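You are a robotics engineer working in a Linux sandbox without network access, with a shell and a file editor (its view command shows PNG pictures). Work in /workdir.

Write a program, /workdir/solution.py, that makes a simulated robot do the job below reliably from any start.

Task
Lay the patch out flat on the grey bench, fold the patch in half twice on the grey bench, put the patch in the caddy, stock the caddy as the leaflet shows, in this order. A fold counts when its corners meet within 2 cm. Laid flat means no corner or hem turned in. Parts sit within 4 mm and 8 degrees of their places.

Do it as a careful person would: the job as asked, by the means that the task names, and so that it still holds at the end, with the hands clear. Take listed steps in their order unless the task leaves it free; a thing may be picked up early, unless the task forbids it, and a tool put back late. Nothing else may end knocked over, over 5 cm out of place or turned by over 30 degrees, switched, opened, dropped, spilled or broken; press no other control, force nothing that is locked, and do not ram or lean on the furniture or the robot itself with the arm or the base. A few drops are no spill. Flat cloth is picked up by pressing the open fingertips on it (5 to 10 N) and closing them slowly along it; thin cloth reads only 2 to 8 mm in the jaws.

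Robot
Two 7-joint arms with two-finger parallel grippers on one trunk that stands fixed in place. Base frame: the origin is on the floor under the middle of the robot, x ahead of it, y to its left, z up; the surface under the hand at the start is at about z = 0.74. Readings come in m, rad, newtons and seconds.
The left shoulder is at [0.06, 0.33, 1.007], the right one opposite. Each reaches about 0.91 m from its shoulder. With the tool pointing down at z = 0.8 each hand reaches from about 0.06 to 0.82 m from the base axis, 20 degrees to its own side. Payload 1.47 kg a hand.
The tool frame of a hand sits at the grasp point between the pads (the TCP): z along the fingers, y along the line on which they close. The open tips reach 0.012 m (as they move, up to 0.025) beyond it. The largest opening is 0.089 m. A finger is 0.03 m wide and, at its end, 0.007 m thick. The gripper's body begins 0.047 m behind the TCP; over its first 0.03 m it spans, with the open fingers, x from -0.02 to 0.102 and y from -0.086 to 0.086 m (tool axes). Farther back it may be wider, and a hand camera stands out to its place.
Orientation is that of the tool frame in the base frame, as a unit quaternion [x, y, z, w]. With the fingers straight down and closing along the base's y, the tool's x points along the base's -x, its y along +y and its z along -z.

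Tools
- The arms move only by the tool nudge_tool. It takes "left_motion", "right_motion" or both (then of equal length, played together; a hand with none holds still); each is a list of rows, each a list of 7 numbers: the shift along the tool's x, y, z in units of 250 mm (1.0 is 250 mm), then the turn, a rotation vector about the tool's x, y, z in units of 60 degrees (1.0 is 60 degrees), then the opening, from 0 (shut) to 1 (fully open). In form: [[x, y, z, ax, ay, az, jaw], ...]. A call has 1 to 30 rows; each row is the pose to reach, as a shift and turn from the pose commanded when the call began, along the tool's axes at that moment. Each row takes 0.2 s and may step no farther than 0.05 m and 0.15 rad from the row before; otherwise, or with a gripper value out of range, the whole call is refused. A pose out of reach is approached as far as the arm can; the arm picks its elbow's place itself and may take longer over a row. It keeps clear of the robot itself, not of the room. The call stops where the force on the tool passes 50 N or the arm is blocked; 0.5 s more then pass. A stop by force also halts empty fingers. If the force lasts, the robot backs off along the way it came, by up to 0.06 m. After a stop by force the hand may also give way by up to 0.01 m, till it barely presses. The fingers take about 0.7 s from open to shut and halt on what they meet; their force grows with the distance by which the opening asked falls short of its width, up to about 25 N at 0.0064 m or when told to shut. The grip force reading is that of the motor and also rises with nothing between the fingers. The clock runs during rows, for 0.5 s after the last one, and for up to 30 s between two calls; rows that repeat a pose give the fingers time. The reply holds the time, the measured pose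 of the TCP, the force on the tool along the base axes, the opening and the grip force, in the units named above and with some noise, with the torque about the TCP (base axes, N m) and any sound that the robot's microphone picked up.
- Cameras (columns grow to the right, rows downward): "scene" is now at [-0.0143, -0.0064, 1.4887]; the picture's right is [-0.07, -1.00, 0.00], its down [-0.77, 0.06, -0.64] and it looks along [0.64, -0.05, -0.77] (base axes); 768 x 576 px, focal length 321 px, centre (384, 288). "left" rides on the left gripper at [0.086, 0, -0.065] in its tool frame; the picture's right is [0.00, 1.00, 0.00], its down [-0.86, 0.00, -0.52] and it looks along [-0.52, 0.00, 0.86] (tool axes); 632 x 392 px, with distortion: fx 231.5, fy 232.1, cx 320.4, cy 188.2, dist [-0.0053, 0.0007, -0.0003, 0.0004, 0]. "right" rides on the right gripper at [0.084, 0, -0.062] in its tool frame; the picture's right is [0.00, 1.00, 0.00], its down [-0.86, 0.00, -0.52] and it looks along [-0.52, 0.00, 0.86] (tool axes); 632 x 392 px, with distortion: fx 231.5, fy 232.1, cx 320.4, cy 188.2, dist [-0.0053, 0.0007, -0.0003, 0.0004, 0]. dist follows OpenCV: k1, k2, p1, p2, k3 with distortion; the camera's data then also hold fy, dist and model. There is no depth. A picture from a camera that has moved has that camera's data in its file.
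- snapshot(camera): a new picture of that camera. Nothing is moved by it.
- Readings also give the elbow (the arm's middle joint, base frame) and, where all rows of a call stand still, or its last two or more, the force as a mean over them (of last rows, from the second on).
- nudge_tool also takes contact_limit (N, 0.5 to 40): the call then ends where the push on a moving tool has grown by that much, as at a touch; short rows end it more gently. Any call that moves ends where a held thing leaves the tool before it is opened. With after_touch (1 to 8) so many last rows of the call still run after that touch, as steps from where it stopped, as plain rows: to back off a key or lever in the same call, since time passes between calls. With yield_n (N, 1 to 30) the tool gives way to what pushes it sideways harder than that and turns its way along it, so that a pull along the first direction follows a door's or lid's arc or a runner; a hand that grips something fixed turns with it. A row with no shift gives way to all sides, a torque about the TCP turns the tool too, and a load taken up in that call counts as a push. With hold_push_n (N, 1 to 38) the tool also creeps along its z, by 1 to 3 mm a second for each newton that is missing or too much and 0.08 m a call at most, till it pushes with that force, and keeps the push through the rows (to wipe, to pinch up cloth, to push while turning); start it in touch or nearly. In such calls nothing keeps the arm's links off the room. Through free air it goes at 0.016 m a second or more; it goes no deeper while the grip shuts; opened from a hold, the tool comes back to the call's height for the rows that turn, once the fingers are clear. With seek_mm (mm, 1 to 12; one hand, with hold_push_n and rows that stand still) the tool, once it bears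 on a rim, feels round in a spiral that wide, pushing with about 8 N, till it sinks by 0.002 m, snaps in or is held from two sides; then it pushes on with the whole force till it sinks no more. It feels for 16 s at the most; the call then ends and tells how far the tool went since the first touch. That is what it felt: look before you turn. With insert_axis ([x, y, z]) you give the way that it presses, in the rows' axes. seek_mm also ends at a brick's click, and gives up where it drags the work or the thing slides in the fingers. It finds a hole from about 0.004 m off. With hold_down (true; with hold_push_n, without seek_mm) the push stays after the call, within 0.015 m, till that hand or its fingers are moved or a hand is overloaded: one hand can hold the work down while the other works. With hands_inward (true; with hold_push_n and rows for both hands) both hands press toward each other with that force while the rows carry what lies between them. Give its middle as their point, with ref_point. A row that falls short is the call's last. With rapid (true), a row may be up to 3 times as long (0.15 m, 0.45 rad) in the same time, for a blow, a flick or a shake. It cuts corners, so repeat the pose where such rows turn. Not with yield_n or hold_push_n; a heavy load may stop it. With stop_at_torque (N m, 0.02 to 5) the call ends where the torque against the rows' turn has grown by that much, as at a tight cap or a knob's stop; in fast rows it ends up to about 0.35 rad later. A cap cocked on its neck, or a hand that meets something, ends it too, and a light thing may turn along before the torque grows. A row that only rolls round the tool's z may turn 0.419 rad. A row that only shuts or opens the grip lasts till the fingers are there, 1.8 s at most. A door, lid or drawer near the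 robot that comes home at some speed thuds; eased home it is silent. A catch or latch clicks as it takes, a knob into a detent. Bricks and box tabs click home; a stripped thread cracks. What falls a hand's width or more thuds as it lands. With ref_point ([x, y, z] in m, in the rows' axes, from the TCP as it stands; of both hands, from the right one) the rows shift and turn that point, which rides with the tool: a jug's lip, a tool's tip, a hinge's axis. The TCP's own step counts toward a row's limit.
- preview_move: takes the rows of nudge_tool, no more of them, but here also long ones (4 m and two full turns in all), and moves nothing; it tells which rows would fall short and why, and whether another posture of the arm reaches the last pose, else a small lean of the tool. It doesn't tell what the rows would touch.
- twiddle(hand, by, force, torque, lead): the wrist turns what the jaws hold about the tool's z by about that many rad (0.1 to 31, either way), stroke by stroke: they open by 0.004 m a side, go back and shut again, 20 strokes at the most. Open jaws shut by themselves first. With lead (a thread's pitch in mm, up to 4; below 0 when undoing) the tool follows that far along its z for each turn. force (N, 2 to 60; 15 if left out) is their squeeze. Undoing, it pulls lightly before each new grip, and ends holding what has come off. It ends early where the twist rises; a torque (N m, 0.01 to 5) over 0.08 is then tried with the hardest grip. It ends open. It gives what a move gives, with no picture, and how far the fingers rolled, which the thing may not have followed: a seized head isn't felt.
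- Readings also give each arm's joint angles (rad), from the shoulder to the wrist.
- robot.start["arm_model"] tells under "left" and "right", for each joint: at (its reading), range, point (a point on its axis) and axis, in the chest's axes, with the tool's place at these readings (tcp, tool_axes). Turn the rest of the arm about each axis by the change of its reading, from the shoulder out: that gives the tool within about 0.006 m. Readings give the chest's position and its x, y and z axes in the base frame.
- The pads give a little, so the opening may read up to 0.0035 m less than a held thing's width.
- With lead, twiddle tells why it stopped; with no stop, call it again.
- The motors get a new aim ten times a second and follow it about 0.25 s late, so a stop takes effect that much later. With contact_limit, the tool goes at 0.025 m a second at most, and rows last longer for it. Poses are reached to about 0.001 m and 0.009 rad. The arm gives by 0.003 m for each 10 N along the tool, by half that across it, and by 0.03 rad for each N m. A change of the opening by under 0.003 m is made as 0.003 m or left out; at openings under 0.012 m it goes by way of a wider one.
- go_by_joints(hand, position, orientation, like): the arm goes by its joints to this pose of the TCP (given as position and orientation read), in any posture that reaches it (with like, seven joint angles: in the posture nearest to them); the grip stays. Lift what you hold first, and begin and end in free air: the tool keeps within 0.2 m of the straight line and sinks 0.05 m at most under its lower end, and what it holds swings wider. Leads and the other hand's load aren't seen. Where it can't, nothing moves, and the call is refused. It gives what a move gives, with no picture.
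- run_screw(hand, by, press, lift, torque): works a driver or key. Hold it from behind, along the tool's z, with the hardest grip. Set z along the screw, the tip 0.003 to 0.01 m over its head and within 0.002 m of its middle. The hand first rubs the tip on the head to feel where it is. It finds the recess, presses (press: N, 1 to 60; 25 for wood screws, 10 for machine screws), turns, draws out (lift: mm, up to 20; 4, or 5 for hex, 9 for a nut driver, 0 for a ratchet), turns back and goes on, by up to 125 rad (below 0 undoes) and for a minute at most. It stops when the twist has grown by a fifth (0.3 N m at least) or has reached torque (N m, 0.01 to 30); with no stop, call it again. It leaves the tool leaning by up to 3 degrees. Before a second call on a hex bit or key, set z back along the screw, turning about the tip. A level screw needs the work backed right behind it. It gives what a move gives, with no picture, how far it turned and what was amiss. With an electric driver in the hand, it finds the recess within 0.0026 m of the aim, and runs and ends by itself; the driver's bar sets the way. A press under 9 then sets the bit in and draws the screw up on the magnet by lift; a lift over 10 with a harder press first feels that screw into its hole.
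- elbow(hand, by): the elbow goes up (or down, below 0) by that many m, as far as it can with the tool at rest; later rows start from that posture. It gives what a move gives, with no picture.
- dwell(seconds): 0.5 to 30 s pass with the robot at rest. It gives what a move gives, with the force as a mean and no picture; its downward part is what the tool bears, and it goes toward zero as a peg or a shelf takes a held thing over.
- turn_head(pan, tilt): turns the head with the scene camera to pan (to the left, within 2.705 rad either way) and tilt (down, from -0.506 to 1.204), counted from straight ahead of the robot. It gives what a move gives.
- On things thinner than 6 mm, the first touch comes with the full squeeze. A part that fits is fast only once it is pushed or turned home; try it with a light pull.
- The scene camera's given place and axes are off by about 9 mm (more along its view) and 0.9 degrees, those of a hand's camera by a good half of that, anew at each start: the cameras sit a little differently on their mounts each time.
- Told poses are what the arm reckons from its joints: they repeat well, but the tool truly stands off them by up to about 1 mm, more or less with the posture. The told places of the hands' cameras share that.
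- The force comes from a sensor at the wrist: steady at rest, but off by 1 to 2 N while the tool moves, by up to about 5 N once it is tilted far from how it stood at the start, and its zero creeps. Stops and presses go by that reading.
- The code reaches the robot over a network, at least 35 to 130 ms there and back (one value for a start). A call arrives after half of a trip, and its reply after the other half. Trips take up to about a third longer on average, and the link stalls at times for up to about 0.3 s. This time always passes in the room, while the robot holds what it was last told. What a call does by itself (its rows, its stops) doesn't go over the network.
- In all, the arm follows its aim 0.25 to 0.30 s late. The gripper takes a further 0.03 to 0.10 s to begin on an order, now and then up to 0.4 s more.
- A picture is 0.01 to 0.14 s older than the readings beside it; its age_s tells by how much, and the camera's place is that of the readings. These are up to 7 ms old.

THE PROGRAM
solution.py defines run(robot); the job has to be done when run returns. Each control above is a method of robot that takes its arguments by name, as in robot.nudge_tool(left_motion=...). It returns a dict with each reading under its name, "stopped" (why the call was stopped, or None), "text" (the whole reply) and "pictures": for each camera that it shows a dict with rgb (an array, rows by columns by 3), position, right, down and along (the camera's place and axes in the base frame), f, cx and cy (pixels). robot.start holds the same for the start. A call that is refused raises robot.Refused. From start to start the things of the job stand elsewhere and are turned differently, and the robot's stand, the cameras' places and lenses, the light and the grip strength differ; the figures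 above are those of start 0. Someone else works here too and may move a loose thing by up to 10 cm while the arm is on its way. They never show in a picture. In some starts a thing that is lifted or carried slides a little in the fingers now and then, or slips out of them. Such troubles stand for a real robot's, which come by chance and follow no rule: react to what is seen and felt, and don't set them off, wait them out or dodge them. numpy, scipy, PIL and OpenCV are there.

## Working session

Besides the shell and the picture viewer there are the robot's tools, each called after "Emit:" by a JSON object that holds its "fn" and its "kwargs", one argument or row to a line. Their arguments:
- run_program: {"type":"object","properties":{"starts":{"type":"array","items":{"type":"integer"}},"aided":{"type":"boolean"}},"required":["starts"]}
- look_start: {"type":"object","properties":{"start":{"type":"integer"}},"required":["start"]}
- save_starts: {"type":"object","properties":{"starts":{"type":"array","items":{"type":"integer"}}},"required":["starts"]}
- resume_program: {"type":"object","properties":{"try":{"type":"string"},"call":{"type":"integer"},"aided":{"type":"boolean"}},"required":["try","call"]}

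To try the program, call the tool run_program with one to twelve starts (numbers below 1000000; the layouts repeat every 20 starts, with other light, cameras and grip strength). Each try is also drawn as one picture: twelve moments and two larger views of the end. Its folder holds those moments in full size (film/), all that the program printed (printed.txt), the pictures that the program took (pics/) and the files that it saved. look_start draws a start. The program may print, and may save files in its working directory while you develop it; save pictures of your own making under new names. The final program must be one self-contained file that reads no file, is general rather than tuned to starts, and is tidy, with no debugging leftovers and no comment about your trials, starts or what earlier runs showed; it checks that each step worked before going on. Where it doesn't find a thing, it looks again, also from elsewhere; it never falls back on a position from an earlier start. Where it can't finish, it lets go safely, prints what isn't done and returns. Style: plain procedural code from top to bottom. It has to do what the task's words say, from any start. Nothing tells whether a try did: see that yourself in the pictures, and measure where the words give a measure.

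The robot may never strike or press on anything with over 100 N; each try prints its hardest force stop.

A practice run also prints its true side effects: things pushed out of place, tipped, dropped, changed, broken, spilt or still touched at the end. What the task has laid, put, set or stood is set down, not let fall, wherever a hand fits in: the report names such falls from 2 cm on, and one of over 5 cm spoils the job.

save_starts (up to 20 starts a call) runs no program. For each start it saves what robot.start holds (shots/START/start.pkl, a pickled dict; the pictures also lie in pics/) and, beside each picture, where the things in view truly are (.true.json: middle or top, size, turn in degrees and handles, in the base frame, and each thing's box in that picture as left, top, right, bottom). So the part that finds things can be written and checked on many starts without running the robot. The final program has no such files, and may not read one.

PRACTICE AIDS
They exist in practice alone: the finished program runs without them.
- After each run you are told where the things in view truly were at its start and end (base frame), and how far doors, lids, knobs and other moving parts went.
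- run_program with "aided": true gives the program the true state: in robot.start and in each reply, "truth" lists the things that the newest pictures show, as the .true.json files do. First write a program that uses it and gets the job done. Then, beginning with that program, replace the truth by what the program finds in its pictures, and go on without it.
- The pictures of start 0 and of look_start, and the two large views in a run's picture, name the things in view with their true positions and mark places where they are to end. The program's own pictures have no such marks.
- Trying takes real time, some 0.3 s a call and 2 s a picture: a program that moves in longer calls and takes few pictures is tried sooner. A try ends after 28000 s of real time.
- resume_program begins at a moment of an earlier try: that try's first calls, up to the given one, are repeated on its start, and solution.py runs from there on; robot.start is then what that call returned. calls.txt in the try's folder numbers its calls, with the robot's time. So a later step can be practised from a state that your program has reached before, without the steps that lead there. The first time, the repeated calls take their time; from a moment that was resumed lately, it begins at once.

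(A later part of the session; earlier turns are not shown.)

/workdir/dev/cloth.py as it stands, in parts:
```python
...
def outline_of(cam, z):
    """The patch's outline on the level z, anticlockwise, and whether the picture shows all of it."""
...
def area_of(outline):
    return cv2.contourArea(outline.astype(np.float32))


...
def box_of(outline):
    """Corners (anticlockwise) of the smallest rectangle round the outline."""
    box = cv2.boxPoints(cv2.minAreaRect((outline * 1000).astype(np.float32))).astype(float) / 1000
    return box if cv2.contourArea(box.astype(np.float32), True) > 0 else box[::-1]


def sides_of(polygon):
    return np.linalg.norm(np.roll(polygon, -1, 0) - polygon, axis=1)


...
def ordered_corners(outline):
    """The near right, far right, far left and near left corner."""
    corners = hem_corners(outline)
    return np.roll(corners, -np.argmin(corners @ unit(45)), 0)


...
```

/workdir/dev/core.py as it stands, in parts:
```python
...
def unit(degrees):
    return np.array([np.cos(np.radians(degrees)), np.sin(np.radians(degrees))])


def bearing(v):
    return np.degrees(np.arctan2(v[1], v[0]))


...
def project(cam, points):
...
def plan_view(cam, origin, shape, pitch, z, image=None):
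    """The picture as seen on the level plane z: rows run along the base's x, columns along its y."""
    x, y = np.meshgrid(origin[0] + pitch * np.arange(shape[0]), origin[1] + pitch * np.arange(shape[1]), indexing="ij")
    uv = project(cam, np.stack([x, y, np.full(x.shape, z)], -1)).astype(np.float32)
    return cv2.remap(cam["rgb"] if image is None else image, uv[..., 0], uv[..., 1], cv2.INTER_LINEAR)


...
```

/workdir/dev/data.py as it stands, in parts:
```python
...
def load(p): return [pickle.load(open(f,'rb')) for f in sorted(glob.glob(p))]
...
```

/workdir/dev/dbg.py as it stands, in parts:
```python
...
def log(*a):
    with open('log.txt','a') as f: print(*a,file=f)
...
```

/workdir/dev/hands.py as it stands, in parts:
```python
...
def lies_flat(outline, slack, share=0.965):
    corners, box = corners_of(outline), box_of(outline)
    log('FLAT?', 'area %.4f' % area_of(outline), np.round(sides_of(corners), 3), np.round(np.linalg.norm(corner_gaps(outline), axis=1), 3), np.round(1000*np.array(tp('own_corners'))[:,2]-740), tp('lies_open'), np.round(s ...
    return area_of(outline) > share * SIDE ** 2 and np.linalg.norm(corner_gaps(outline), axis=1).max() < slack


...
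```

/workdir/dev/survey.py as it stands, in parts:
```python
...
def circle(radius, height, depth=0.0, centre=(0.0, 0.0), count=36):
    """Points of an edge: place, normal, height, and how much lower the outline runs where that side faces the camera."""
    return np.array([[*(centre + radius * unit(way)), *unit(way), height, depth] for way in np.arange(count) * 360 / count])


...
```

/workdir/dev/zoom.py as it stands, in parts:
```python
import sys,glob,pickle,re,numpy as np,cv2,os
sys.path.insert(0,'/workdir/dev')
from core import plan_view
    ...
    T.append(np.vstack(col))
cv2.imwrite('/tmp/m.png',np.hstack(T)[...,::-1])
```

```bash
cd /workdir; cat > dev/pv.py <<'E'
import sys,glob,pickle,re,numpy as np,cv2,os
sys.path.insert(0,'/workdir/dev')
from core import plan_view
# pv.py run:start:n ... plan views with true corners
T=[]
for a in sys.argv[1:]:
    run,s,n=a.split(':'); f=glob.glob(f'/workdir/runs/{run}_start{s}/k{int(n):03d}_*.pkl')[0]
    d=pickle.load(open(f,'rb')); t=[t for t in d['truth'] if t['name']=='patch'][0]
    m=np.array(t.get('middle',t.get('centre'))[:2]); o=m-.2
    im=plan_view(d['cam'],o,(400,400),.001,.745)
    g=im[...,1].astype(float); med=np.median(g[190:210,190:210])
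    im=np.clip((im.astype(float)/med-0.55)*300,0,255).astype(np.uint8)
    for k,c in enumerate(t['own_corners']):
        p=(np.array(c[:2])-o)/.001; cv2.circle(im,(int(p[1]),int(p[0])),1,[(255,0,0),(0,0,255),(255,0,255),(0,0,0)][k],-1)
    im=im[::-1,::-1].copy(); cv2.putText(im,a,(2,12),0,.45,(255,0,0),1); T.append(im)
while len(T)%4: T.append(T[0]*0)
cv2.imwrite('/tmp/m.png',np.vstack([np.hstack(T[i:i+4]) for i in range(0,len(T),4)])[...,::-1])
E
for s in 204 209; do grep -h 'PIC\|GAPS fold\|GAPS turned' runs/054_start$s/log.txt | grep -v 'cal\|pick\|seat' | cut -c1-30 | tr '\n' ';'; echo; done
```

```text
PIC 13 see [[0.528, 0.189, 0.7;PIC 14 see [[0.528, 0.215, 0.7;PIC 15 see [[0.451, 0.11, 0.75;PIC 16 see [[0.605, 0.138, 0.7;PIC 17 see [[0.633, 0.372, 0.7;PIC 18 see [[0.306, 0.41, 0.74;PIC 19 see [[0.284, 0.42, 0.74;PIC 20 see [[0.32, 0.42, 0.748;GAPS fold1 [[0, -5, -7], [0, -;PIC 21 see [[0.298, 0.226, 0.7;GAPS turned [[5, 0, -7], [316,;PIC 22 scene [[0.298, 0.226, 0;PIC 23 see [[0.245, 0.223, 0.7;PIC 24 scene [[0.499, 0.228, 0;PIC 25 scene [[0.38, 0.21, 0.8;PIC 26 see [[0.301, 0.213, 0.7;GAPS fold2 [[10, -2, -3], [-8,;PIC 28 see [[0.266, 0.219, 0.7;PIC 29 see [[0.245, 0.223, 0.7;PIC 31 tray [[0.366, -0.465, 0;PICK eyelet tin [ 0.6902 -0.09;PICK eyelet tin [ 0.69   -0.09;PICK needle case [ 0.6189 -0.0;PICK needle case [ 0.6188 -0.0;PICK twine spool [0.5834 0.003;PICK twine spool [0.5832 0.003;PICK beeswax block [  0.4326  ;PICK beeswax block [  0.4326  ;PICK pole splint [ 0.5104 -0.2;PICK pole splint [ 0.51   -0.2;PICK seam sealer bottle [ 0.30;PICK seam sealer bottle [ 0.30;PICK patch tape roll [ 0.6298 ;PICK patch tape roll [ 0.6297 ;PIC 60 lost;PIC 61 lost;PIC 62 lost;PIC 63 lost;PIC 64 lost;PIC 65 lost;PIC 66 lost;PIC 67 lost;PIC 68 lost;PIC 69 lost;PIC 70 lost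;PIC 71 lost;PIC 72 fetch;PIC 73 see [[0.307, 0.218, 0.7;
PIC 13 see [[0.398, 0.271, 0.7;PIC 14 see [[0.499, 0.379, 0.7;PIC 15 see [[0.462, 0.306, 0.7;PIC 16 see [[0.627, 0.114, 0.7;PIC 17 see [[0.626, 0.074, 0.7;PIC 18 see [[0.317, 0.147, 0.7;GAPS fold1 [[1, 3, 6], [0, 311;PIC 19 see [[0.611, 0.23, 0.74;GAPS turned [[-3, 1, 6], [-309;PIC 20 scene [[0.611, 0.23, 0.;PIC 21 see [[0.552, 0.237, 0.7;PIC 22 scene [[0.301, 0.234, 0;PIC 23 scene [[0.298, 0.235, 0;PIC 24 see [[0.29, 0.237, 0.74;GAPS fold2 [[3, -8, -2], [2, -;PIC 26 see [[0.254, 0.241, 0.7;PIC 27 see [[0.249, 0.243, 0.7;PIC 29 tray [[0.365, -0.461, 0;PICK eyelet tin [ 0.6152 -0.05;PICK eyelet tin [ 0.6153 -0.05;PICK needle case [0.4205 0.045;PICK needle case [0.4205 0.045;PICK twine spool [ 0.4047 -0.0;PICK twine spool [ 0.4047 -0.0;PICK beeswax block [ 0.2989 -0;PICK beeswax block [ 0.2988 -0;PICK pole splint [ 0.3572 -0.1;PICK pole splint [ 0.357  -0.1;PICK seam sealer bottle [ 0.43;PICK seam sealer bottle [ 0.43;PICK patch tape roll [ 0.5175 ;PICK patch tape roll [ 0.5169 ;PIC 58 lost;PIC 59 lost;PIC 60 lost;PIC 61 lost;PIC 62 lost;PIC 63 lost;PIC 64 lost;PIC 65 lost;PIC 66 lost;PIC 67 lost;PIC 68 lost;PIC 69 lost;PIC 70 fetch;PIC 71 see [[0.316, 0.256, 0.7;
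```

```bash
cd /workdir; python3 dev/pv.py 054:204:19 054:204:20 054:204:21 054:204:26 054:209:17 054:209:18 054:209:19 054:209:24
```

```text
(no output)
```

View /tmp/m.png

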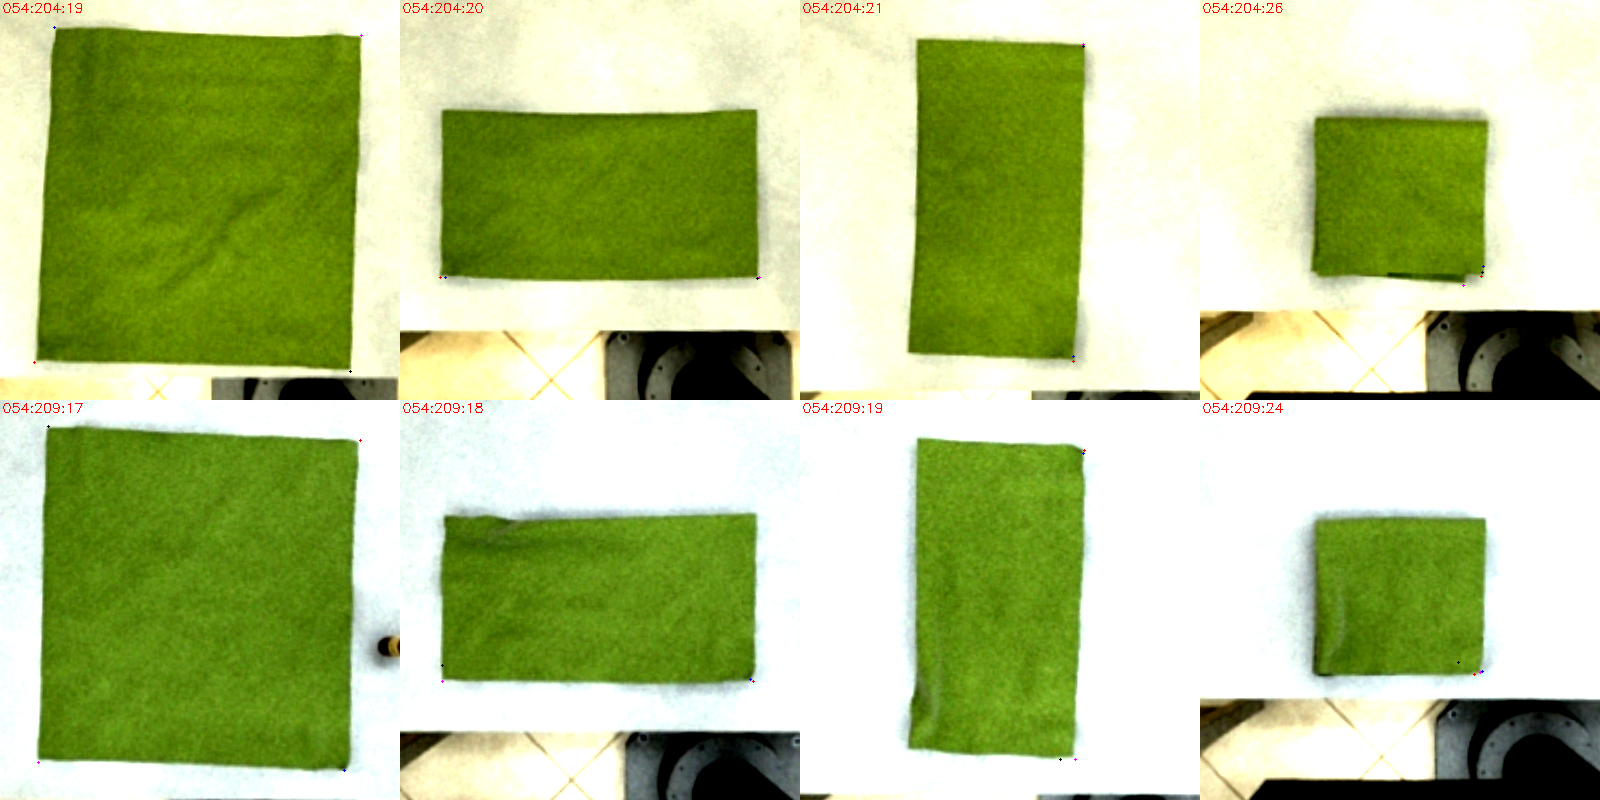

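```bash
cd /workdir; cat > dev/foldset.py <<'E'
import sys,glob,pickle,re,numpy as np,cv2,os
S=[]
for d in sorted(glob.glob('/workdir/runs/05[1-9]_*')+glob.glob('/workdir/runs/04[6-7]_*')):
    if not os.path.exists(d+'/log.txt'): continue
    last=flat=strip=None
    for l in open(d+'/log.txt'):
        m=re.match(r'PIC (\d+) see',l)
        if m: last='%s/k%03d_see.pkl'%(d,int(m[1]))
        if l.startswith('FOLD1 '): flat=last
        m=re.match(r'GAPS (fold1|turned|fold2) ',l)
        if m and last and os.path.exists(last):
            if m[1]=='fold1': strip=last
            p=pickle.load(open(last,'rb')); t=[t for t in p['truth'] or [] if t['name']=='patch']
            if not t: continue
            t=t[0]; c=np.array(t['own_corners'])
            D=np.linalg.norm(c[:,None]-c[None],axis=2); D2=np.linalg.norm(c[:,None,:2]-c[None,:,:2],axis=2)
            f=(lambda d:d.max()) if m[1]=='fold2' else (lambda d:min(max(d[0,1],d[2,3]),max(d[0,3],d[1,2])))
            S.append(dict(kind=m[1],file=last,flat=flat,strip=strip,err=1000*f(D),err2=1000*f(D2),top=t['top_z'],name=os.path.basename(d).replace('_start',':')+':'+last[-11:-8]))
pickle.dump(S,open('/tmp/foldset.pkl','wb'))
for k in ('fold1','turned','fold2'):
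    print(k,[(s['name'],round(s['err']),round(s['err2']),round(1000*s['top']-740)) for s in sorted(S,key=lambda s:s['err2']) if s['kind']==k and s['err']<60])
E
python3 dev/foldset.py | sed "s/[(',]//g; s/)/;/g"
```

```text
fold1 [046:16:021 6 1 9; 046:4:019 4 1 7; 054:210:022 2 2 8; 046:19:024 3 2 8; 052:172:020 3 2 9; 053:194:018 2 2 9; 054:205:019 6 2 9; 046:0:018 3 3 8; 046:14:029 7 3 11; 052:167:018 3 3 9; 053:184:034 3 3 8; 053:194:032 3 3 8; 046:1:024 4 3 9; 052:175:019 3 3 10; 053:187:018 4 3 9; 054:216:019 3 3 9; 052:171:019 9 3 9; 052:178:021 4 3 10; 053:182:019 5 3 9; 054:206:018 4 3 9; 046:2:019 4 4 9; 046:6:025 6 4 11; 054:200:022 4 4 8; 052:163:026 4 4 10; 052:170:021 4 4 9; 052:173:020 6 4 10; 054:214:018 4 4 17; 054:214:030 6 4 11; 054:215:019 5 4 10; 046:5:019 5 4 9; 052:169:019 6 4 11; 053:184:018 4 4 10; 054:201:028 5 4 12; 054:219:026 12 4 12; 052:179:030 5 4 11; 053:185:018 6 4 8; 052:168:019 5 5 9; 054:204:020 9 5 11; 053:198:025 5 5 10; 052:177:019 6 6 10; 052:179:051 13 6 12; 054:202:025 10 6 11; 053:191:022 11 6 15; 054:214:049 8 7 14; 052:179:069 15 8 16; 054:215:061 9 9 15; 052:172:040 10 9 11; 053:181:031 12 10 13; 046:3:030 23 11 21; 053:181:018 20 11 21; 053:185:035 22 12 19; 053:196:035 13 13 22; 053:189:025 14 14 10; 054:209:018 15 15 18; 053:186:021 26 26 13; 046:14:019 29 29 20; 053:196:019 30 30 14; 046:13:023 30 30 14; 054:202:019 32 32 14; 053:182:033 35 35 14;]
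turned [046:16:022 6 1 8; 046:19:025 2 1 17; 046:4:020 4 1 7; 053:184:035 2 1 8; 052:172:021 3 2 9; 053:194:019 2 2 10; 054:210:023 2 2 8; 046:0:019 2 2 7; 053:194:033 3 2 10; 054:205:020 6 2 9; 054:206:019 3 2 8; 054:216:020 3 2 10; 046:14:030 7 3 10; 052:167:019 3 3 8; 053:187:019 3 3 9; 052:163:027 3 3 11; 052:175:020 4 3 10; 046:6:026 6 4 12; 054:200:023 4 4 10; 046:5:020 4 4 9; 053:182:020 6 4 9; 054:214:031 6 4 11; 046:1:025 5 4 10; 046:2:020 5 4 10; 052:169:020 5 4 10; 052:170:022 4 4 10; 052:171:020 9 4 10; 052:173:021 6 4 10; 054:201:029 5 4 11; 054:219:027 12 4 12; 053:185:019 5 4 9; 052:178:022 5 4 10; 052:168:020 5 5 9; 054:204:021 9 5 11; 054:215:020 5 5 11; 053:184:019 5 5 10; 054:202:026 9 5 11; 052:179:031 6 5 11; 052:177:020 6 5 10; 053:198:026 6 5 10; 053:191:023 12 7 15; 054:214:050 9 7 15; 052:179:070 19 7 19; 054:215:062 8 8 14; 052:172:041 10 9 12; 046:3:031 23 11 21; 053:181:032 12 11 14; 053:181:019 19 11 21; 053:185:036 21 13 18; 053:196:036 13 13 20; 053:189:026 14 13 10; 054:209:019 15 15 19; 053:186:022 25 25 13; 046:14:020 29 29 19; 053:196:020 31 30 14; 046:13:024 31 31 14;]
fold2 [054:202:031 7 1 18; 053:187:026 5 3 15; 053:182:027 12 4 13; 053:194:026 5 4 17; 053:185:026 5 4 16; 053:184:042 6 4 19; 053:198:033 7 4 19; 054:210:028 9 4 16; 054:216:025 6 4 16; 054:206:024 9 6 15; 054:200:028 6 6 16; 052:178:027 7 6 19; 046:0:023 6 6 16; 053:185:043 14 6 19; 054:219:032 13 6 14; 053:196:043 9 6 20; 054:201:034 9 6 15; 046:4:024 8 7 21; 053:191:030 8 7 19; 046:16:026 7 7 19; 053:186:029 11 7 16; 053:194:040 14 7 17; 054:205:025 10 8 16; 052:167:024 9 8 15; 052:169:025 11 8 16; 054:215:025 10 8 17; 053:184:026 8 8 20; 046:5:024 10 9 16; 052:177:025 11 9 20; 054:215:067 10 10 16; 052:168:025 11 11 19; 052:173:026 13 12 19; 053:189:033 13 12 20; 052:171:025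 14 13 16; 046:1:029 13 13 17; 046:14:034 13 13 26; 046:3:035 14 14 21; 052:163:032 16 15 22; 046:2:024 17 16 19; 052:175:025 16 16 22; 053:181:039 18 17 24; 046:19:030 18 17 24; 046:6:030 21 17 21; 052:172:046 18 17 20; 053:181:026 28 18 25; 052:172:026 18 18 22; 052:170:027 21 18 23; 052:179:076 23 19 19; 054:209:024 26 26 26; 054:204:026 27 27 20; 052:179:036 31 29 29; 053:196:027 32 32 25; 046:13:028 59 59 34;]
```

```bash
cd /workdir; cat > dev/fv.py <<'E'
import sys,pickle,numpy as np,cv2
exec(open('/workdir/dev/core.py').read()); exec(open('/workdir/dev/calib.py').read()); exec(open('/workdir/dev/cloth.py').read())
S=pickle.load(open('/tmp/foldset.pkl','rb')); kind=sys.argv[1]; T=[]
L=[s for s in sorted(S,key=lambda s:-s['err']) if s['kind']==kind and s['err']<40][int(sys.argv[2]):int(sys.argv[3])]
H,W=(190,350) if kind=='fold1' else (200,200)
for s in L:
    d=pickle.load(open(s['file'],'rb')); t=[t for t in d['truth'] if t['name']=='patch'][0]
    out=outline_of(d['cam'],.743)[0]; m=(out.min(0)+out.max(0))/2; o=m-np.array([H,W])/2000
    im=plan_view(d['cam'],o,(H,W),.001,.743)
    g=cv2.GaussianBlur(im[...,1].astype(np.float32),(0,0),1.2); med=np.median(g[H//2-50:H//2+50,W//2-50:W//2+50])
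    im=np.dstack([np.clip(128+(g/med-1)*600,0,255).astype(np.uint8)]*3)
    for k,c in enumerate(t['own_corners']):
        p=(np.array(c[:2])-o)/.001; cv2.circle(im,(int(p[1]),int(p[0])),2,[(255,0,0),(0,0,255),(255,0,255),(0,200,0)][k],-1)
    im=im[::-1,::-1].copy(); cv2.putText(im,'%s e%d/%d t%d'%(s['name'],s['err'],s['err2'],1000*s['top']-740),(2,H//2),0,.42,(255,255,0),1); T.append(im)
n=5 if kind=='fold1' else 9
while len(T)%n: T.append(T[0]*0)
cv2.imwrite('/tmp/m.png',np.vstack([np.hstack(T[i:i+n]) for i in range(0,len(T),n)])[...,::-1])
E
python3 dev/fv.py fold1 0 35
```

```text
(no output)
```

View /tmp/m.png

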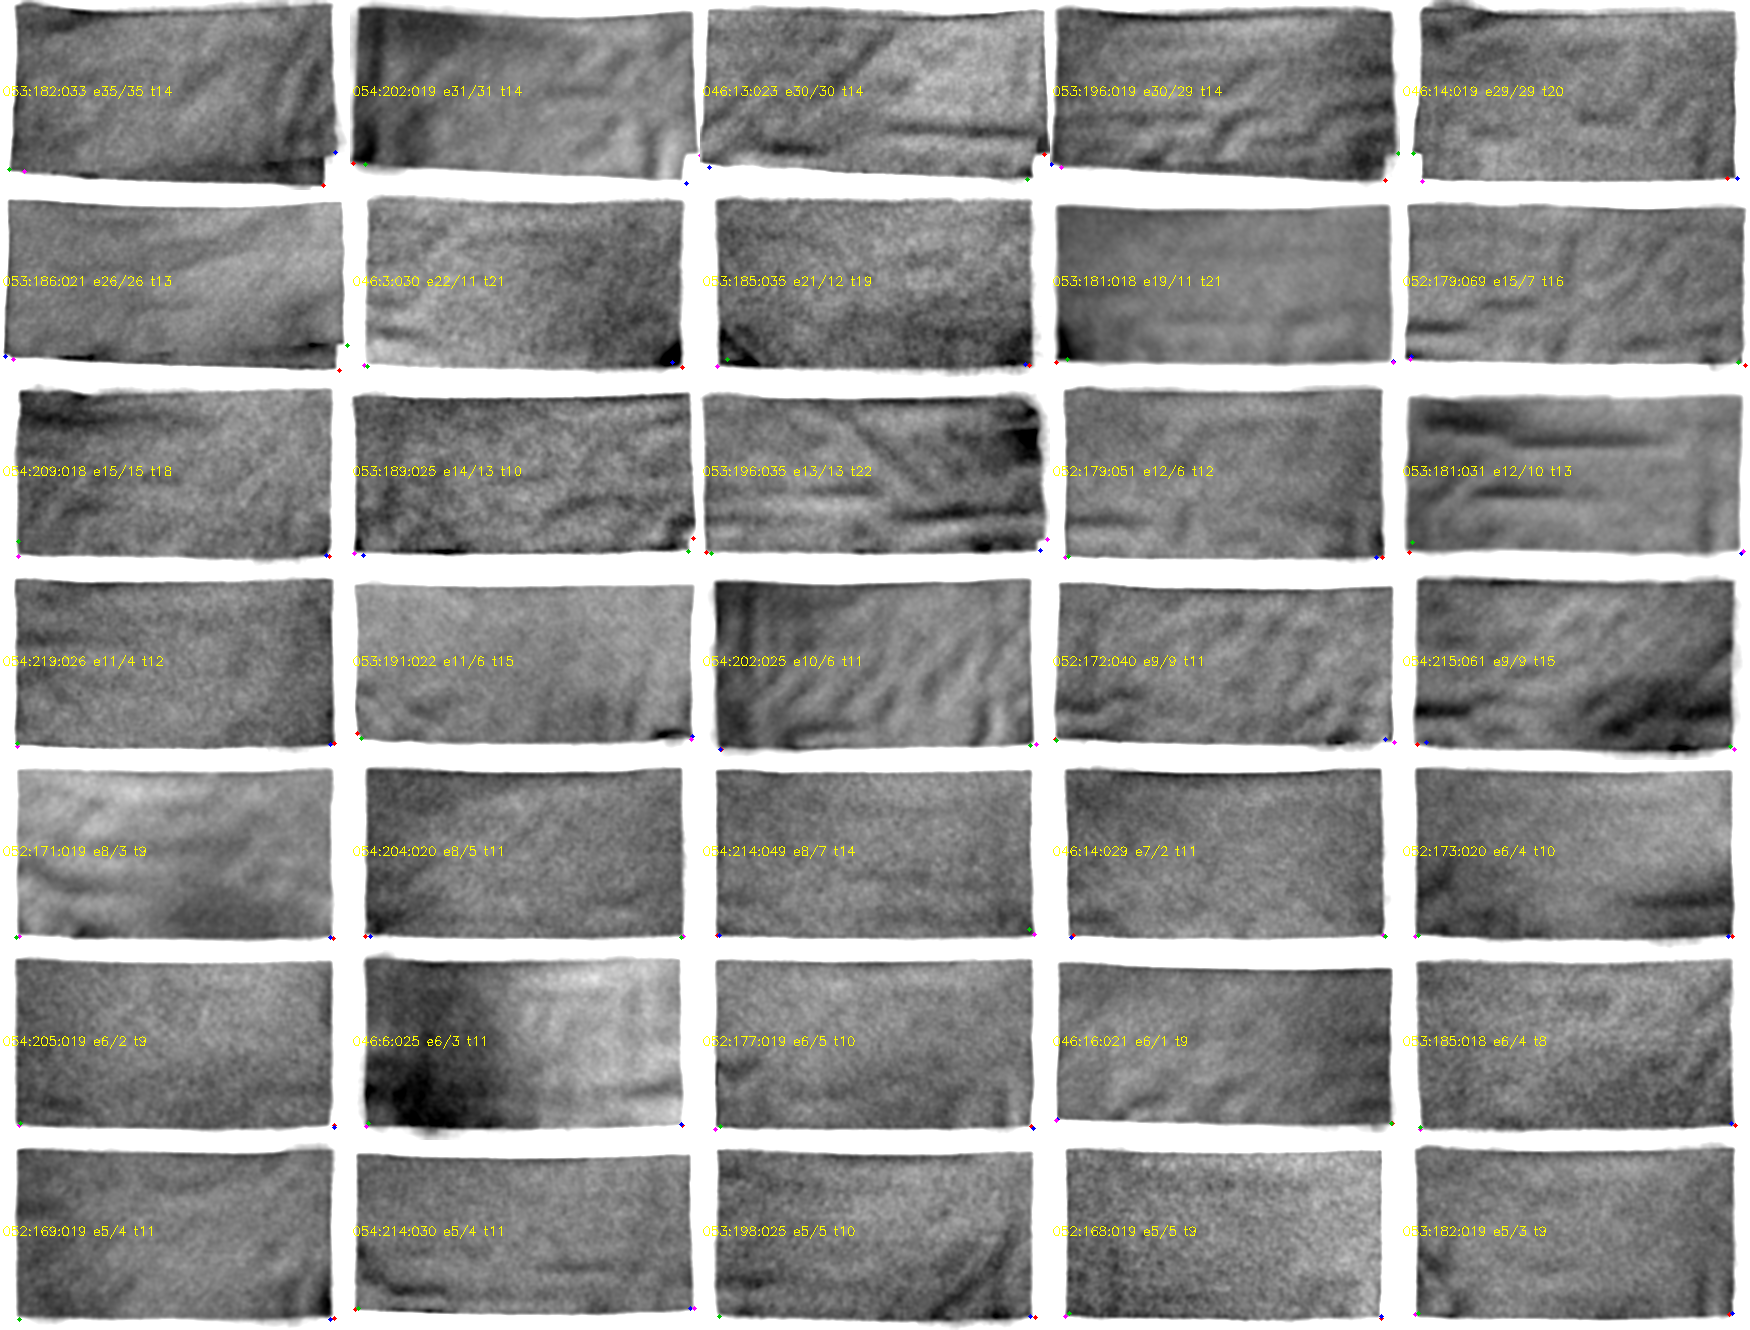

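```bash
cd /workdir; python3 dev/fv.py fold2 0 54
```

```text
(no output)
```

View /tmp/m.png

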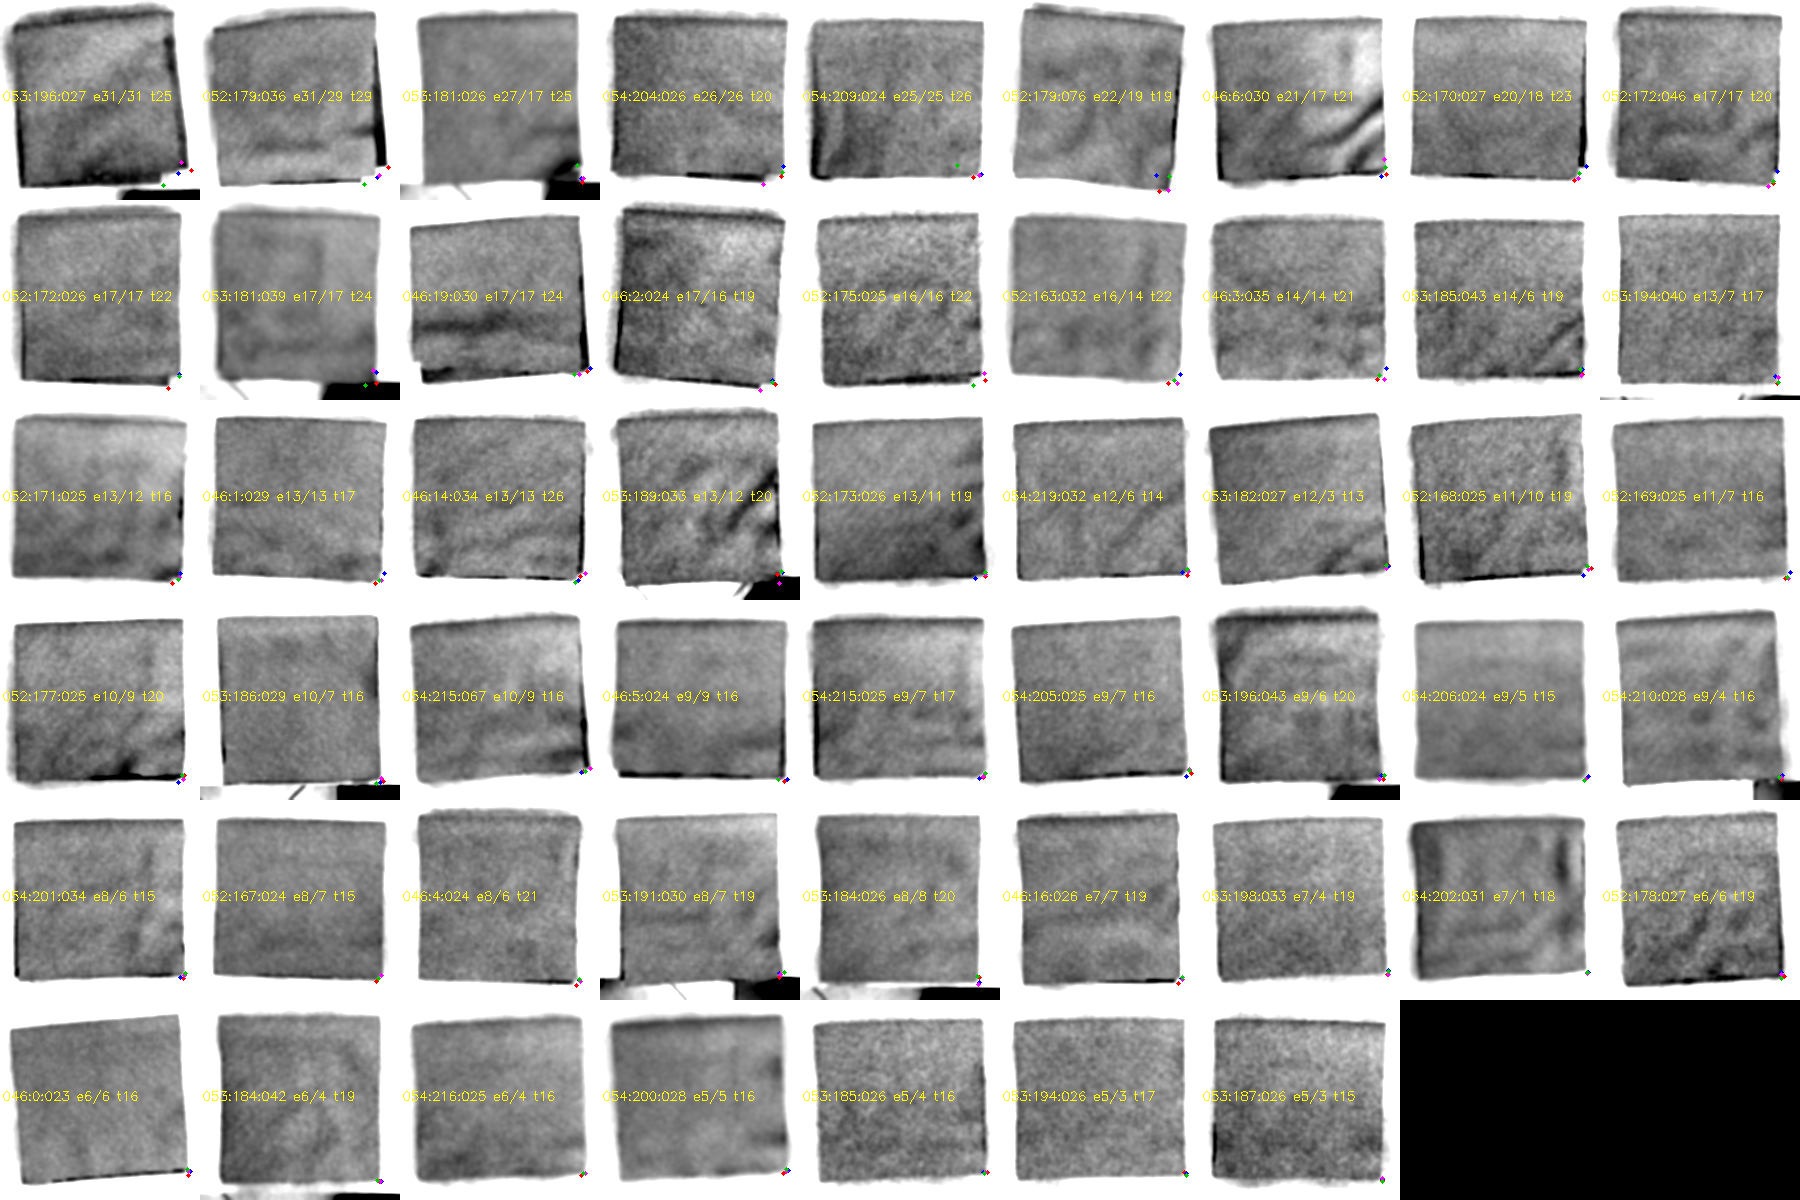

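```bash
cd /workdir; cat > dev/ff.py <<'E'
import sys,pickle,numpy as np,cv2
for f in ('core','calib','cloth'): exec(open('/workdir/dev/%s.py'%f).read())
S=pickle.load(open('/tmp/foldset.pkl','rb'))
def load(f):
    d=pickle.load(open(f,'rb')); return d['cam'],outline_of(d['cam'],.743)[0]
def notches(outline,reach=0.05):
    c=ordered_corners(outline); out=[]
    for k in range(4):
        ax=np.array([unit(bearing(c[k]-c[k-1])),unit(bearing(c[k]-c[(k+1)%4]))])
        p=(outline[np.linalg.norm(outline-c[k],axis=1)<reach]-c[k])@ax.T
        out.append(np.linalg.norm(p-p.max(0),axis=1).min())
    return np.array(out)
def gaps_(outline): return np.linalg.norm(np.array([outline[np.argmin(np.linalg.norm(outline - corner, axis=1))] - corner for corner in box_of(outline)]),axis=1)
def rect(cam,outline,first):
    c=np.roll(ordered_corners(outline),-first,0); s=np.round(1000*sides_of(c)).astype(int); H,W=s[0],s[1]
    u,v=np.meshgrid(np.linspace(0,1,H),np.linspace(0,1,W),indexing='ij')
    P=c[0]*((1-u)*(1-v))[...,None]+c[1]*(u*(1-v))[...,None]+c[2]*(u*v)[...,None]+c[3]*((1-u)*v)[...,None]
    uv=project(cam,np.dstack([P,np.full(u.shape,.743)])).astype(np.float32)
    return np.log(cv2.remap(cam['rgb'].astype(np.float32).sum(2),uv[...,0],uv[...,1],cv2.INTER_LINEAR)+10)
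if __name__=='__main__':
  for s in sorted(S,key=lambda s:-s['err']):
    if s['err']>40 or s['kind']!=sys.argv[1]: continue
    cam,o=load(s['file'])
    if s['kind']=='fold2':
        st=load(s['strip'])[1]; a=sides_of(box_of(st))[:2]; b=np.sort(sides_of(box_of(o))[:2])
        dev=b-np.sort([a.max()/2,a.min()])
        print('%-12s e%2d/%2d t%2d notch %s dev %s gap %.0f area %.3f'%(s['name'],s['err'],s['err2'],1000*s['top']-740,np.round(1000*notches(o),1),np.round(1000*dev),1000*gaps_(o).max(),2*area_of(o)/area_of(st)))
    else:
        g=rect(cam,o,0 if s['kind']=='fold1' else 3)   # rows: open hem -> crease
        if s['kind']=='turned': g=g[::-1]
        g=g[3:-5,3:-3]
        h=cv2.GaussianBlur(g,(0,0),sigmaX=9,sigmaY=2,borderType=cv2.BORDER_REFLECT)
        bh=cv2.morphologyEx(h,cv2.MORPH_BLACKHAT,np.ones((31,1)))
        th=cv2.morphologyEx(h,cv2.MORPH_TOPHAT,np.ones((31,1)))
        i=cv2.GaussianBlur(g,(0,0),2)
        cor=[np.median(z[:45,:45])-z[:14,:14].min() for z in (i,i[:,::-1])]
        print('%-12s e%2d/%2d t%2d band %.3f range %.3f corner %.2f notch %s'%(s['name'],s['err'],s['err2'],1000*s['top']-740,bh[-45:].max(),(h[-40:].max(0)-h[-40:].min(0)).max(),max(cor),np.round(1000*notches(o),1)))
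E
python3 dev/ff.py fold2; python3 dev/ff.py fold1 | cut -c1-90
```

```text
053:196:027  e31/31 t25 notch [11.7  5.1  7.7  3.6] dev [ 2. -0.] gap 13 area 1.007
052:179:036  e31/29 t29 notch [14.   4.5  9.3  5.4] dev [ 8. -0.] gap 15 area 1.033
053:181:026  e27/17 t25 notch [4.1 3.2 3.8 4.9] dev [1. 1.] gap 6 area 1.003
054:204:026  e26/26 t20 notch [8.9 3.1 4.9 6. ] dev [5. 3.] gap 9 area 1.027
054:209:024  e25/25 t26 notch [5.9 3.2 4.1 3.9] dev [1. 1.] gap 9 area 1.010
052:179:076  e22/19 t19 notch [3.8 5.7 3.  4.1] dev [5. 0.] gap 7 area 1.010
046:6:030    e21/17 t21 notch [5.4 3.3 4.9 4.4] dev [-0.  1.] gap 7 area 0.997
052:170:027  e20/18 t23 notch [10.3  3.5  4.4  2.5] dev [2. 5.] gap 11 area 1.032
052:172:046  e17/17 t20 notch [6.5 3.4 3.2 3.8] dev [3. 1.] gap 7 area 1.020
052:172:026  e17/17 t22 notch [10.4  2.7  3.9  6.7] dev [4. 3.] gap 11 area 1.013
053:181:039  e17/17 t24 notch [4.  3.5 3.7 5.7] dev [5. 3.] gap 11 area 1.037
046:19:030   e17/17 t24 notch [ 5.4  4.8  8.  10. ] dev [2. 7.] gap 11 area 1.020
046:2:024    e17/16 t19 notch [7.4 4.4 3.9 5.3] dev [1. 4.] gap 9 area 1.015
052:175:025  e16/16 t22 notch [8.1 2.3 5.4 5.1] dev [3. 1.] gap 8 area 1.008
052:163:032  e16/14 t22 notch [5.7 3.2 3.2 4.3] dev [1. 3.] gap 7 area 1.016
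046:3:035    e14/14 t21 notch [4.2 4.2 5.1 5.3] dev [1. 1.] gap 7 area 1.018
053:185:043  e14/ 6 t19 notch [5.1 5.1 4.4 4.7] dev [0. 0.] gap 8 area 0.998
053:194:040  e13/ 7 t17 notch [3.6 2.6 3.9 3.6] dev [1. 1.] gap 5 area 1.017
052:171:025  e13/12 t16 notch [7.  3.7 3.5 4.2] dev [1. 1.] gap 8 area 1.016
046:1:029    e13/13 t17 notch [4.8 3.6 1.9 4. ] dev [3. 2.] gap 6 area 1.015
046:14:034   e13/13 t26 notch [7.3 3.8 5.5 7. ] dev [2. 2.] gap 8 area 1.028
053:189:033  e13/12 t20 notch [3.9 3.8 3.2 6.2] dev [2. 1.] gap 9 area 1.009
052:173:026  e13/11 t19 notch [6.7 3.7 5.  4.4] dev [3. 1.] gap 8 area 1.018
054:219:032  e12/ 6 t14 notch [4.  3.6 4.6 3.1] dev [-2.  1.] gap 6 area 0.999
053:182:027  e12/ 3 t13 notch [5.8 2.9 5.9 3.8] dev [ 2. -0.] gap 7 area 0.995
052:168:025  e11/10 t19 notch [7.2 4.1 5.7 5.1] dev [4. 3.] gap 9 area 1.017
052:169:025  e11/ 7 t16 notch [4.5 3.9 4.  3. ] dev [2. 0.] gap 6 area 1.015
052:177:025  e10/ 9 t20 notch [5.7 2.4 5.2 2.9] dev [2. 2.] gap 8 area 1.012
053:186:029  e10/ 7 t16 notch [5.6 4.1 2.5 3. ] dev [-6. -2.] gap 6 area 0.978
054:215:067  e10/ 9 t16 notch [5.5 5.8 5.3 3.9] dev [1. 3.] gap 7 area 1.011
046:5:024    e 9/ 9 t16 notch [4.  2.9 7.3 7.5] dev [-1.  4.] gap 8 area 1.013
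054:215:025  e 9/ 7 t17 notch [5.1 3.9 3.6 4.3] dev [2. 1.] gap 6 area 1.019
054:205:025  e 9/ 7 t16 notch [5.5 2.7 5.9 3.4] dev [-1.  2.] gap 6 area 0.998
053:196:043  e 9/ 6 t20 notch [5.4 4.1 3.8 3.9] dev [ 4. -5.] gap 6 area 1.007
054:206:024  e 9/ 5 t15 notch [3.5 3.7 3.6 5. ] dev [0. 0.] gap 5 area 1.008
054:210:028  e 9/ 4 t16 notch [5.5 3.3 4.7 5. ] dev [3. 0.] gap 6 area 1.003
054:201:034  e 8/ 6 t15 notch [4.7 3.6 3.3 2.8] dev [1. 1.] gap 7 area 1.008
052:167:024  e 8/ 7 t15 notch [4.1 4.3 3.8 4.1] dev [-0.  0.] gap 5 area 1.003
046:4:024    e 8/ 6 t21 notch [4.5 3.8 3.5 4. ] dev [ 3. -2.] gap 7 area 0.999
053:191:030  e 8/ 7 t19 notch [6.4 2.3 4.6 6.4] dev [3. 0.] gap 7 area 1.009
053:184:026  e 8/ 8 t20 notch [5.3 2.4 4.9 3.5] dev [ 3. -2.] gap 7 area 1.005
046:16:026   e 7/ 7 t19 notch [5.9 3.  3.4 3.8] dev [2. 0.] gap 6 area 1.008
053:198:033  e 7/ 4 t19 notch [5.3 4.1 4.8 3.6] dev [1. 2.] gap 7 area 1.010
054:202:031  e 7/ 1 t18 notch [5.  4.2 4.9 5. ] dev [0. 4.] gap 8 area 1.000
052:178:027  e 6/ 6 t19 notch [5.7 4.1 5.5 4.4] dev [ 2. -1.] gap 7 area 1.008
046:0:023    e 6/ 6 t16 notch [6.5 2.8 4.3 3.3] dev [1. 1.] gap 7 area 1.001
053:184:042  e 6/ 4 t19 notch [4.  2.7 4.4 4.4] dev [ 2. -2.] gap 6 area 1.002
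054:216:025  e 6/ 4 t16 notch [6.4 4.  4.9 3.7] dev [-0.  2.] gap 7 area 0.998
054:200:028  e 5/ 5 t16 notch [6.4 3.8 3.8 4.4] dev [-1.  2.] gap 7 area 0.996
053:185:026  e 5/ 4 t16 notch [4.5 3.8 5.2 2.9] dev [1. 0.] gap 6 area 1.005
053:194:026  e 5/ 3 t17 notch [4.7 3.6 2.8 4. ] dev [ 2. -1.] gap 7 area 1.006
053:187:026  e 5/ 3 t15 notch [4.4 2.9 3.7 2.9] dev [-0.  1.] gap 5 area 1.010
053:182:033  e35/35 t14 band 0.065 range 0.102 corner 0.07 notch [14.1  2.8  3.8  5. ]
054:202:019  e31/31 t14 band 0.040 range 0.082 corner 0.11 notch [13.5  5.8  4.9  5.8]
046:13:023   e30/30 t14 band 0.058 range 0.088 corner 0.09 notch [17.5  4.1  4.   5.5]
053:196:019  e30/29 t14 band 0.067 range 0.086 corner 0.07 notch [12.6  3.9  5.   4.8]
046:14:019   e29/29 t20 band 0.090 range 0.100 corner 0.06 notch [3.8 3.5 7.4 9.5]
053:186:021  e26/26 t13 band 0.049 range 0.062 corner 0.07 notch [6.6 4.5 3.7 4.7]
046:3:030    e22/11 t21 band 0.047 range 0.077 corner 0.31 notch [4.4 1.4 3.2 5.1]
053:185:035  e21/12 t19 band 0.064 range 0.082 corner 0.15 notch [4.7 2.5 3.5 5.8]
053:181:018  e19/11 t21 band 0.040 range 0.062 corner 0.14 notch [3.3 4.4 2.2 7.4]
052:179:069  e15/ 7 t16 band 0.038 range 0.075 corner 0.14 notch [4.3 1.5 3.  5.3]
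054:209:018  e15/15 t18 band 0.087 range 0.097 corner 0.09 notch [7.  2.6 7.3 4.6]
053:189:025  e14/13 t10 band 0.083 range 0.104 corner 0.14 notch [8.7 4.8 3.1 2.9]
053:196:035  e13/13 t22 band 0.199 range 0.301 corner 0.03 notch [ 9.8 14.3  3.2  3.6]
052:179:051  e12/ 6 t12 band 0.042 range 0.071 corner 0.09 notch [4.  2.6 2.2 3.6]
053:181:031  e12/10 t13 band 0.090 range 0.153 corner 0.04 notch [5.6 2.7 4.7 5.1]
054:219:026  e11/ 4 t12 band 0.063 range 0.077 corner 0.07 notch [4.8 3.2 3.  4.6]
053:191:022  e11/ 6 t15 band 0.033 range 0.036 corner 0.14 notch [5.4 2.2 1.9 7.6]
054:202:025  e10/ 6 t11 band 0.060 range 0.075 corner 0.11 notch [4.9 3.7 2.9 6.4]
052:172:040  e 9/ 9 t11 band 0.053 range 0.070 corner 0.03 notch [4.4 3.8 4.4 3.5]
054:215:061  e 9/ 9 t15 band 0.069 range 0.071 corner 0.03 notch [4.6 3.  2.9 4.7]
052:171:019  e 8/ 3 t 9 band 0.054 range 0.075 corner 0.08 notch [5.5 2.9 4.1 6.1]
054:204:020  e 8/ 5 t11 band 0.074 range 0.109 corner 0.11 notch [3.5 2.6 3.3 5.3]
054:214:049  e 8/ 7 t14 band 0.032 range 0.050 corner 0.07 notch [3.2 2.4 2.8 3.7]
046:14:029   e 7/ 2 t11 band 0.070 range 0.076 corner 0.06 notch [4.  2.9 2.2 3.9]
052:173:020  e 6/ 4 t10 band 0.040 range 0.049 corner 0.05 notch [4.  2.7 2.2 5. ]
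054:205:019  e 6/ 2 t 9 band 0.027 range 0.046 corner 0.03 notch [4.6 4.6 2.2 6.6]
046:6:025    e 6/ 3 t11 band 0.053 range 0.076 corner -0.03 notch [5.5 2.1 2.5 4.9]
052:177:019  e 6/ 5 t10 band 0.060 range 0.060 corner 0.04 notch [6.9 3.2 2.4 3.4]
046:16:021   e 6/ 1 t 9 band 0.049 range 0.058 corner 0.03 notch [4.5 3.6 2.8 4.7]
053:185:018  e 6/ 4 t 8 band 0.057 range 0.078 corner 0.06 notch [4.9 3.8 2.2 5.1]
052:169:019  e 5/ 4 t11 band 0.039 range 0.067 corner 0.14 notch [6.  3.7 4.8 4.3]
054:214:030  e 5/ 4 t11 band 0.056 range 0.056 corner -0.00 notch [4.6 3.6 2.9 4. ]
053:198:025  e 5/ 5 t10 band 0.089 range 0.096 corner 0.01 notch [4.6 2.9 3.1 5.8]
052:168:019  e 5/ 5 t 9 band 0.052 range 0.087 corner 0.05 notch [4.9 2.8 2.9 3.6]
053:182:019  e 5/ 3 t 9 band 0.053 range 0.054 corner 0.04 notch [5.1 2.2 3.6 5.1]
052:179:030  e 4/ 4 t11 band 0.069 range 0.085 corner -0.03 notch [5.5 3.1 1.6 4.1]
054:215:019  e 4/ 4 t10 band 0.060 range 0.104 corner 0.01 notch [4.2 2.2 3.6 3.7]
046:5:019    e 4/ 4 t 9 band 0.067 range 0.069 corner 0.03 notch [5.  3.6 2.9 5.2]
054:201:028  e 4/ 4 t12 band 0.042 range 0.058 corner 0.05 notch [4.6 2.9 2.2 5.3]
052:170:021  e 4/ 4 t 9 band 0.060 range 0.060 corner 0.03 notch [5.5 1.8 2.8 3.5]
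054:214:018  e 4/ 4 t17 band 0.043 range 0.326 corner 0.03 notch [ 5.2 12.4  3.8  4.8]
054:206:018  e 4/ 3 t 9 band 0.056 range 0.062 corner 0.01 notch [3.6 2.8 2.3 4.2]
046:4:019    e 4/ 1 t 7 band 0.063 range 0.064 corner 0.02 notch [4.  2.5 3.2 3.7]
053:184:018  e 4/ 4 t10 band 0.025 range 0.039 corner 0.07 notch [5.3 3.6 2.4 4.3]
046:2:019    e 4/ 3 t 9 band 0.124 range 0.135 corner 0.07 notch [6.  2.4 4.9 4.9]
052:163:026  e 4/ 4 t10 band 0.039 range 0.053 corner 0.02 notch [5.5 3.2 2.7 5.7]
052:178:021  e 3/ 3 t10 band 0.042 range 0.055 corner 0.03 notch [5.9 3.1 4.  4.2]
046:1:024    e 3/ 3 t 9 band 0.039 range 0.054 corner 0.04 notch [3.8 2.2 3.2 5.6]
053:187:018  e 3/ 3 t 9 band 0.062 range 0.065 corner 0.06 notch [3.2 2.3 2.8 6.8]
054:200:022  e 3/ 3 t 8 band 0.054 range 0.059 corner 0.01 notch [4.2 2.9 4.5 5.4]
052:175:019  e 3/ 3 t10 band 0.074 range 0.087 corner 0.03 notch [6.5 3.5 2.9 5.1]
054:216:019  e 3/ 3 t 9 band 0.058 range 0.069 corner 0.03 notch [3.4 2.6 4.1 7. ]
046:0:018    e 3/ 2 t 8 band 0.029 range 0.044 corner 0.03 notch [4.1 3.  2.2 2.6]
052:167:018  e 3/ 2 t 9 band 0.032 range 0.043 corner 0.03 notch [4.3 3.8 2.2 4. ]
052:172:020  e 3/ 2 t 9 band 0.028 range 0.037 corner 0.03 notch [5.4 2.6 2.5 3.9]
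053:184:034  e 3/ 2 t 8 band 0.026 range 0.032 corner 0.05 notch [4.9 3.6 2.3 4.2]
053:194:032  e 3/ 2 t 8 band 0.043 range 0.058 corner 0.02 notch [3.1 3.  3.8 2.8]
046:19:024   e 2/ 2 t 8 band 0.050 range 0.056 corner 0.02 notch [3.9 2.3 2.3 5. ]
053:194:018  e 2/ 2 t 9 band 0.034 range 0.060 corner 0.06 notch [5.6 3.6 2.8 5.8]
054:210:022  e 2/ 2 t 8 band 0.059 range 0.064 corner 0.03 notch [4.6 2.6 2.2 4.3]
```

```bash
cd /workdir; python3 - <<'E'
import pickle,glob,cv2,numpy as np
T=[]
for s in (200,202,204,206,209,210):
    d='runs/054_start%d/'%s
    f=sorted(glob.glob(d+'k*tray.pkl'))[0]; n=int(f.split('/')[-1][1:4])
    g=sorted(glob.glob(d+'k*seat.pkl')); g=[x for x in g if int(x.split('/')[-1][1:4])>n][0]
    row=[]
    for x in (f,g):
        im=pickle.load(open(x,'rb'))['cam']['rgb']
        im=im[40:300,170:470] if x==f else im[60:320,332:632]
        gg=im[...,1].astype(np.float32); gg=np.log(gg+5); gg=gg-cv2.GaussianBlur(gg,(0,0),6)
        row.append(np.hstack([im,np.dstack([np.clip(128+gg*1500,0,255).astype(np.uint8)]*3)]))
    T.append(np.hstack(row))
cv2.imwrite('/tmp/m.png',np.vstack(T)[...,::-1])
E
```

```text
(no output)
```

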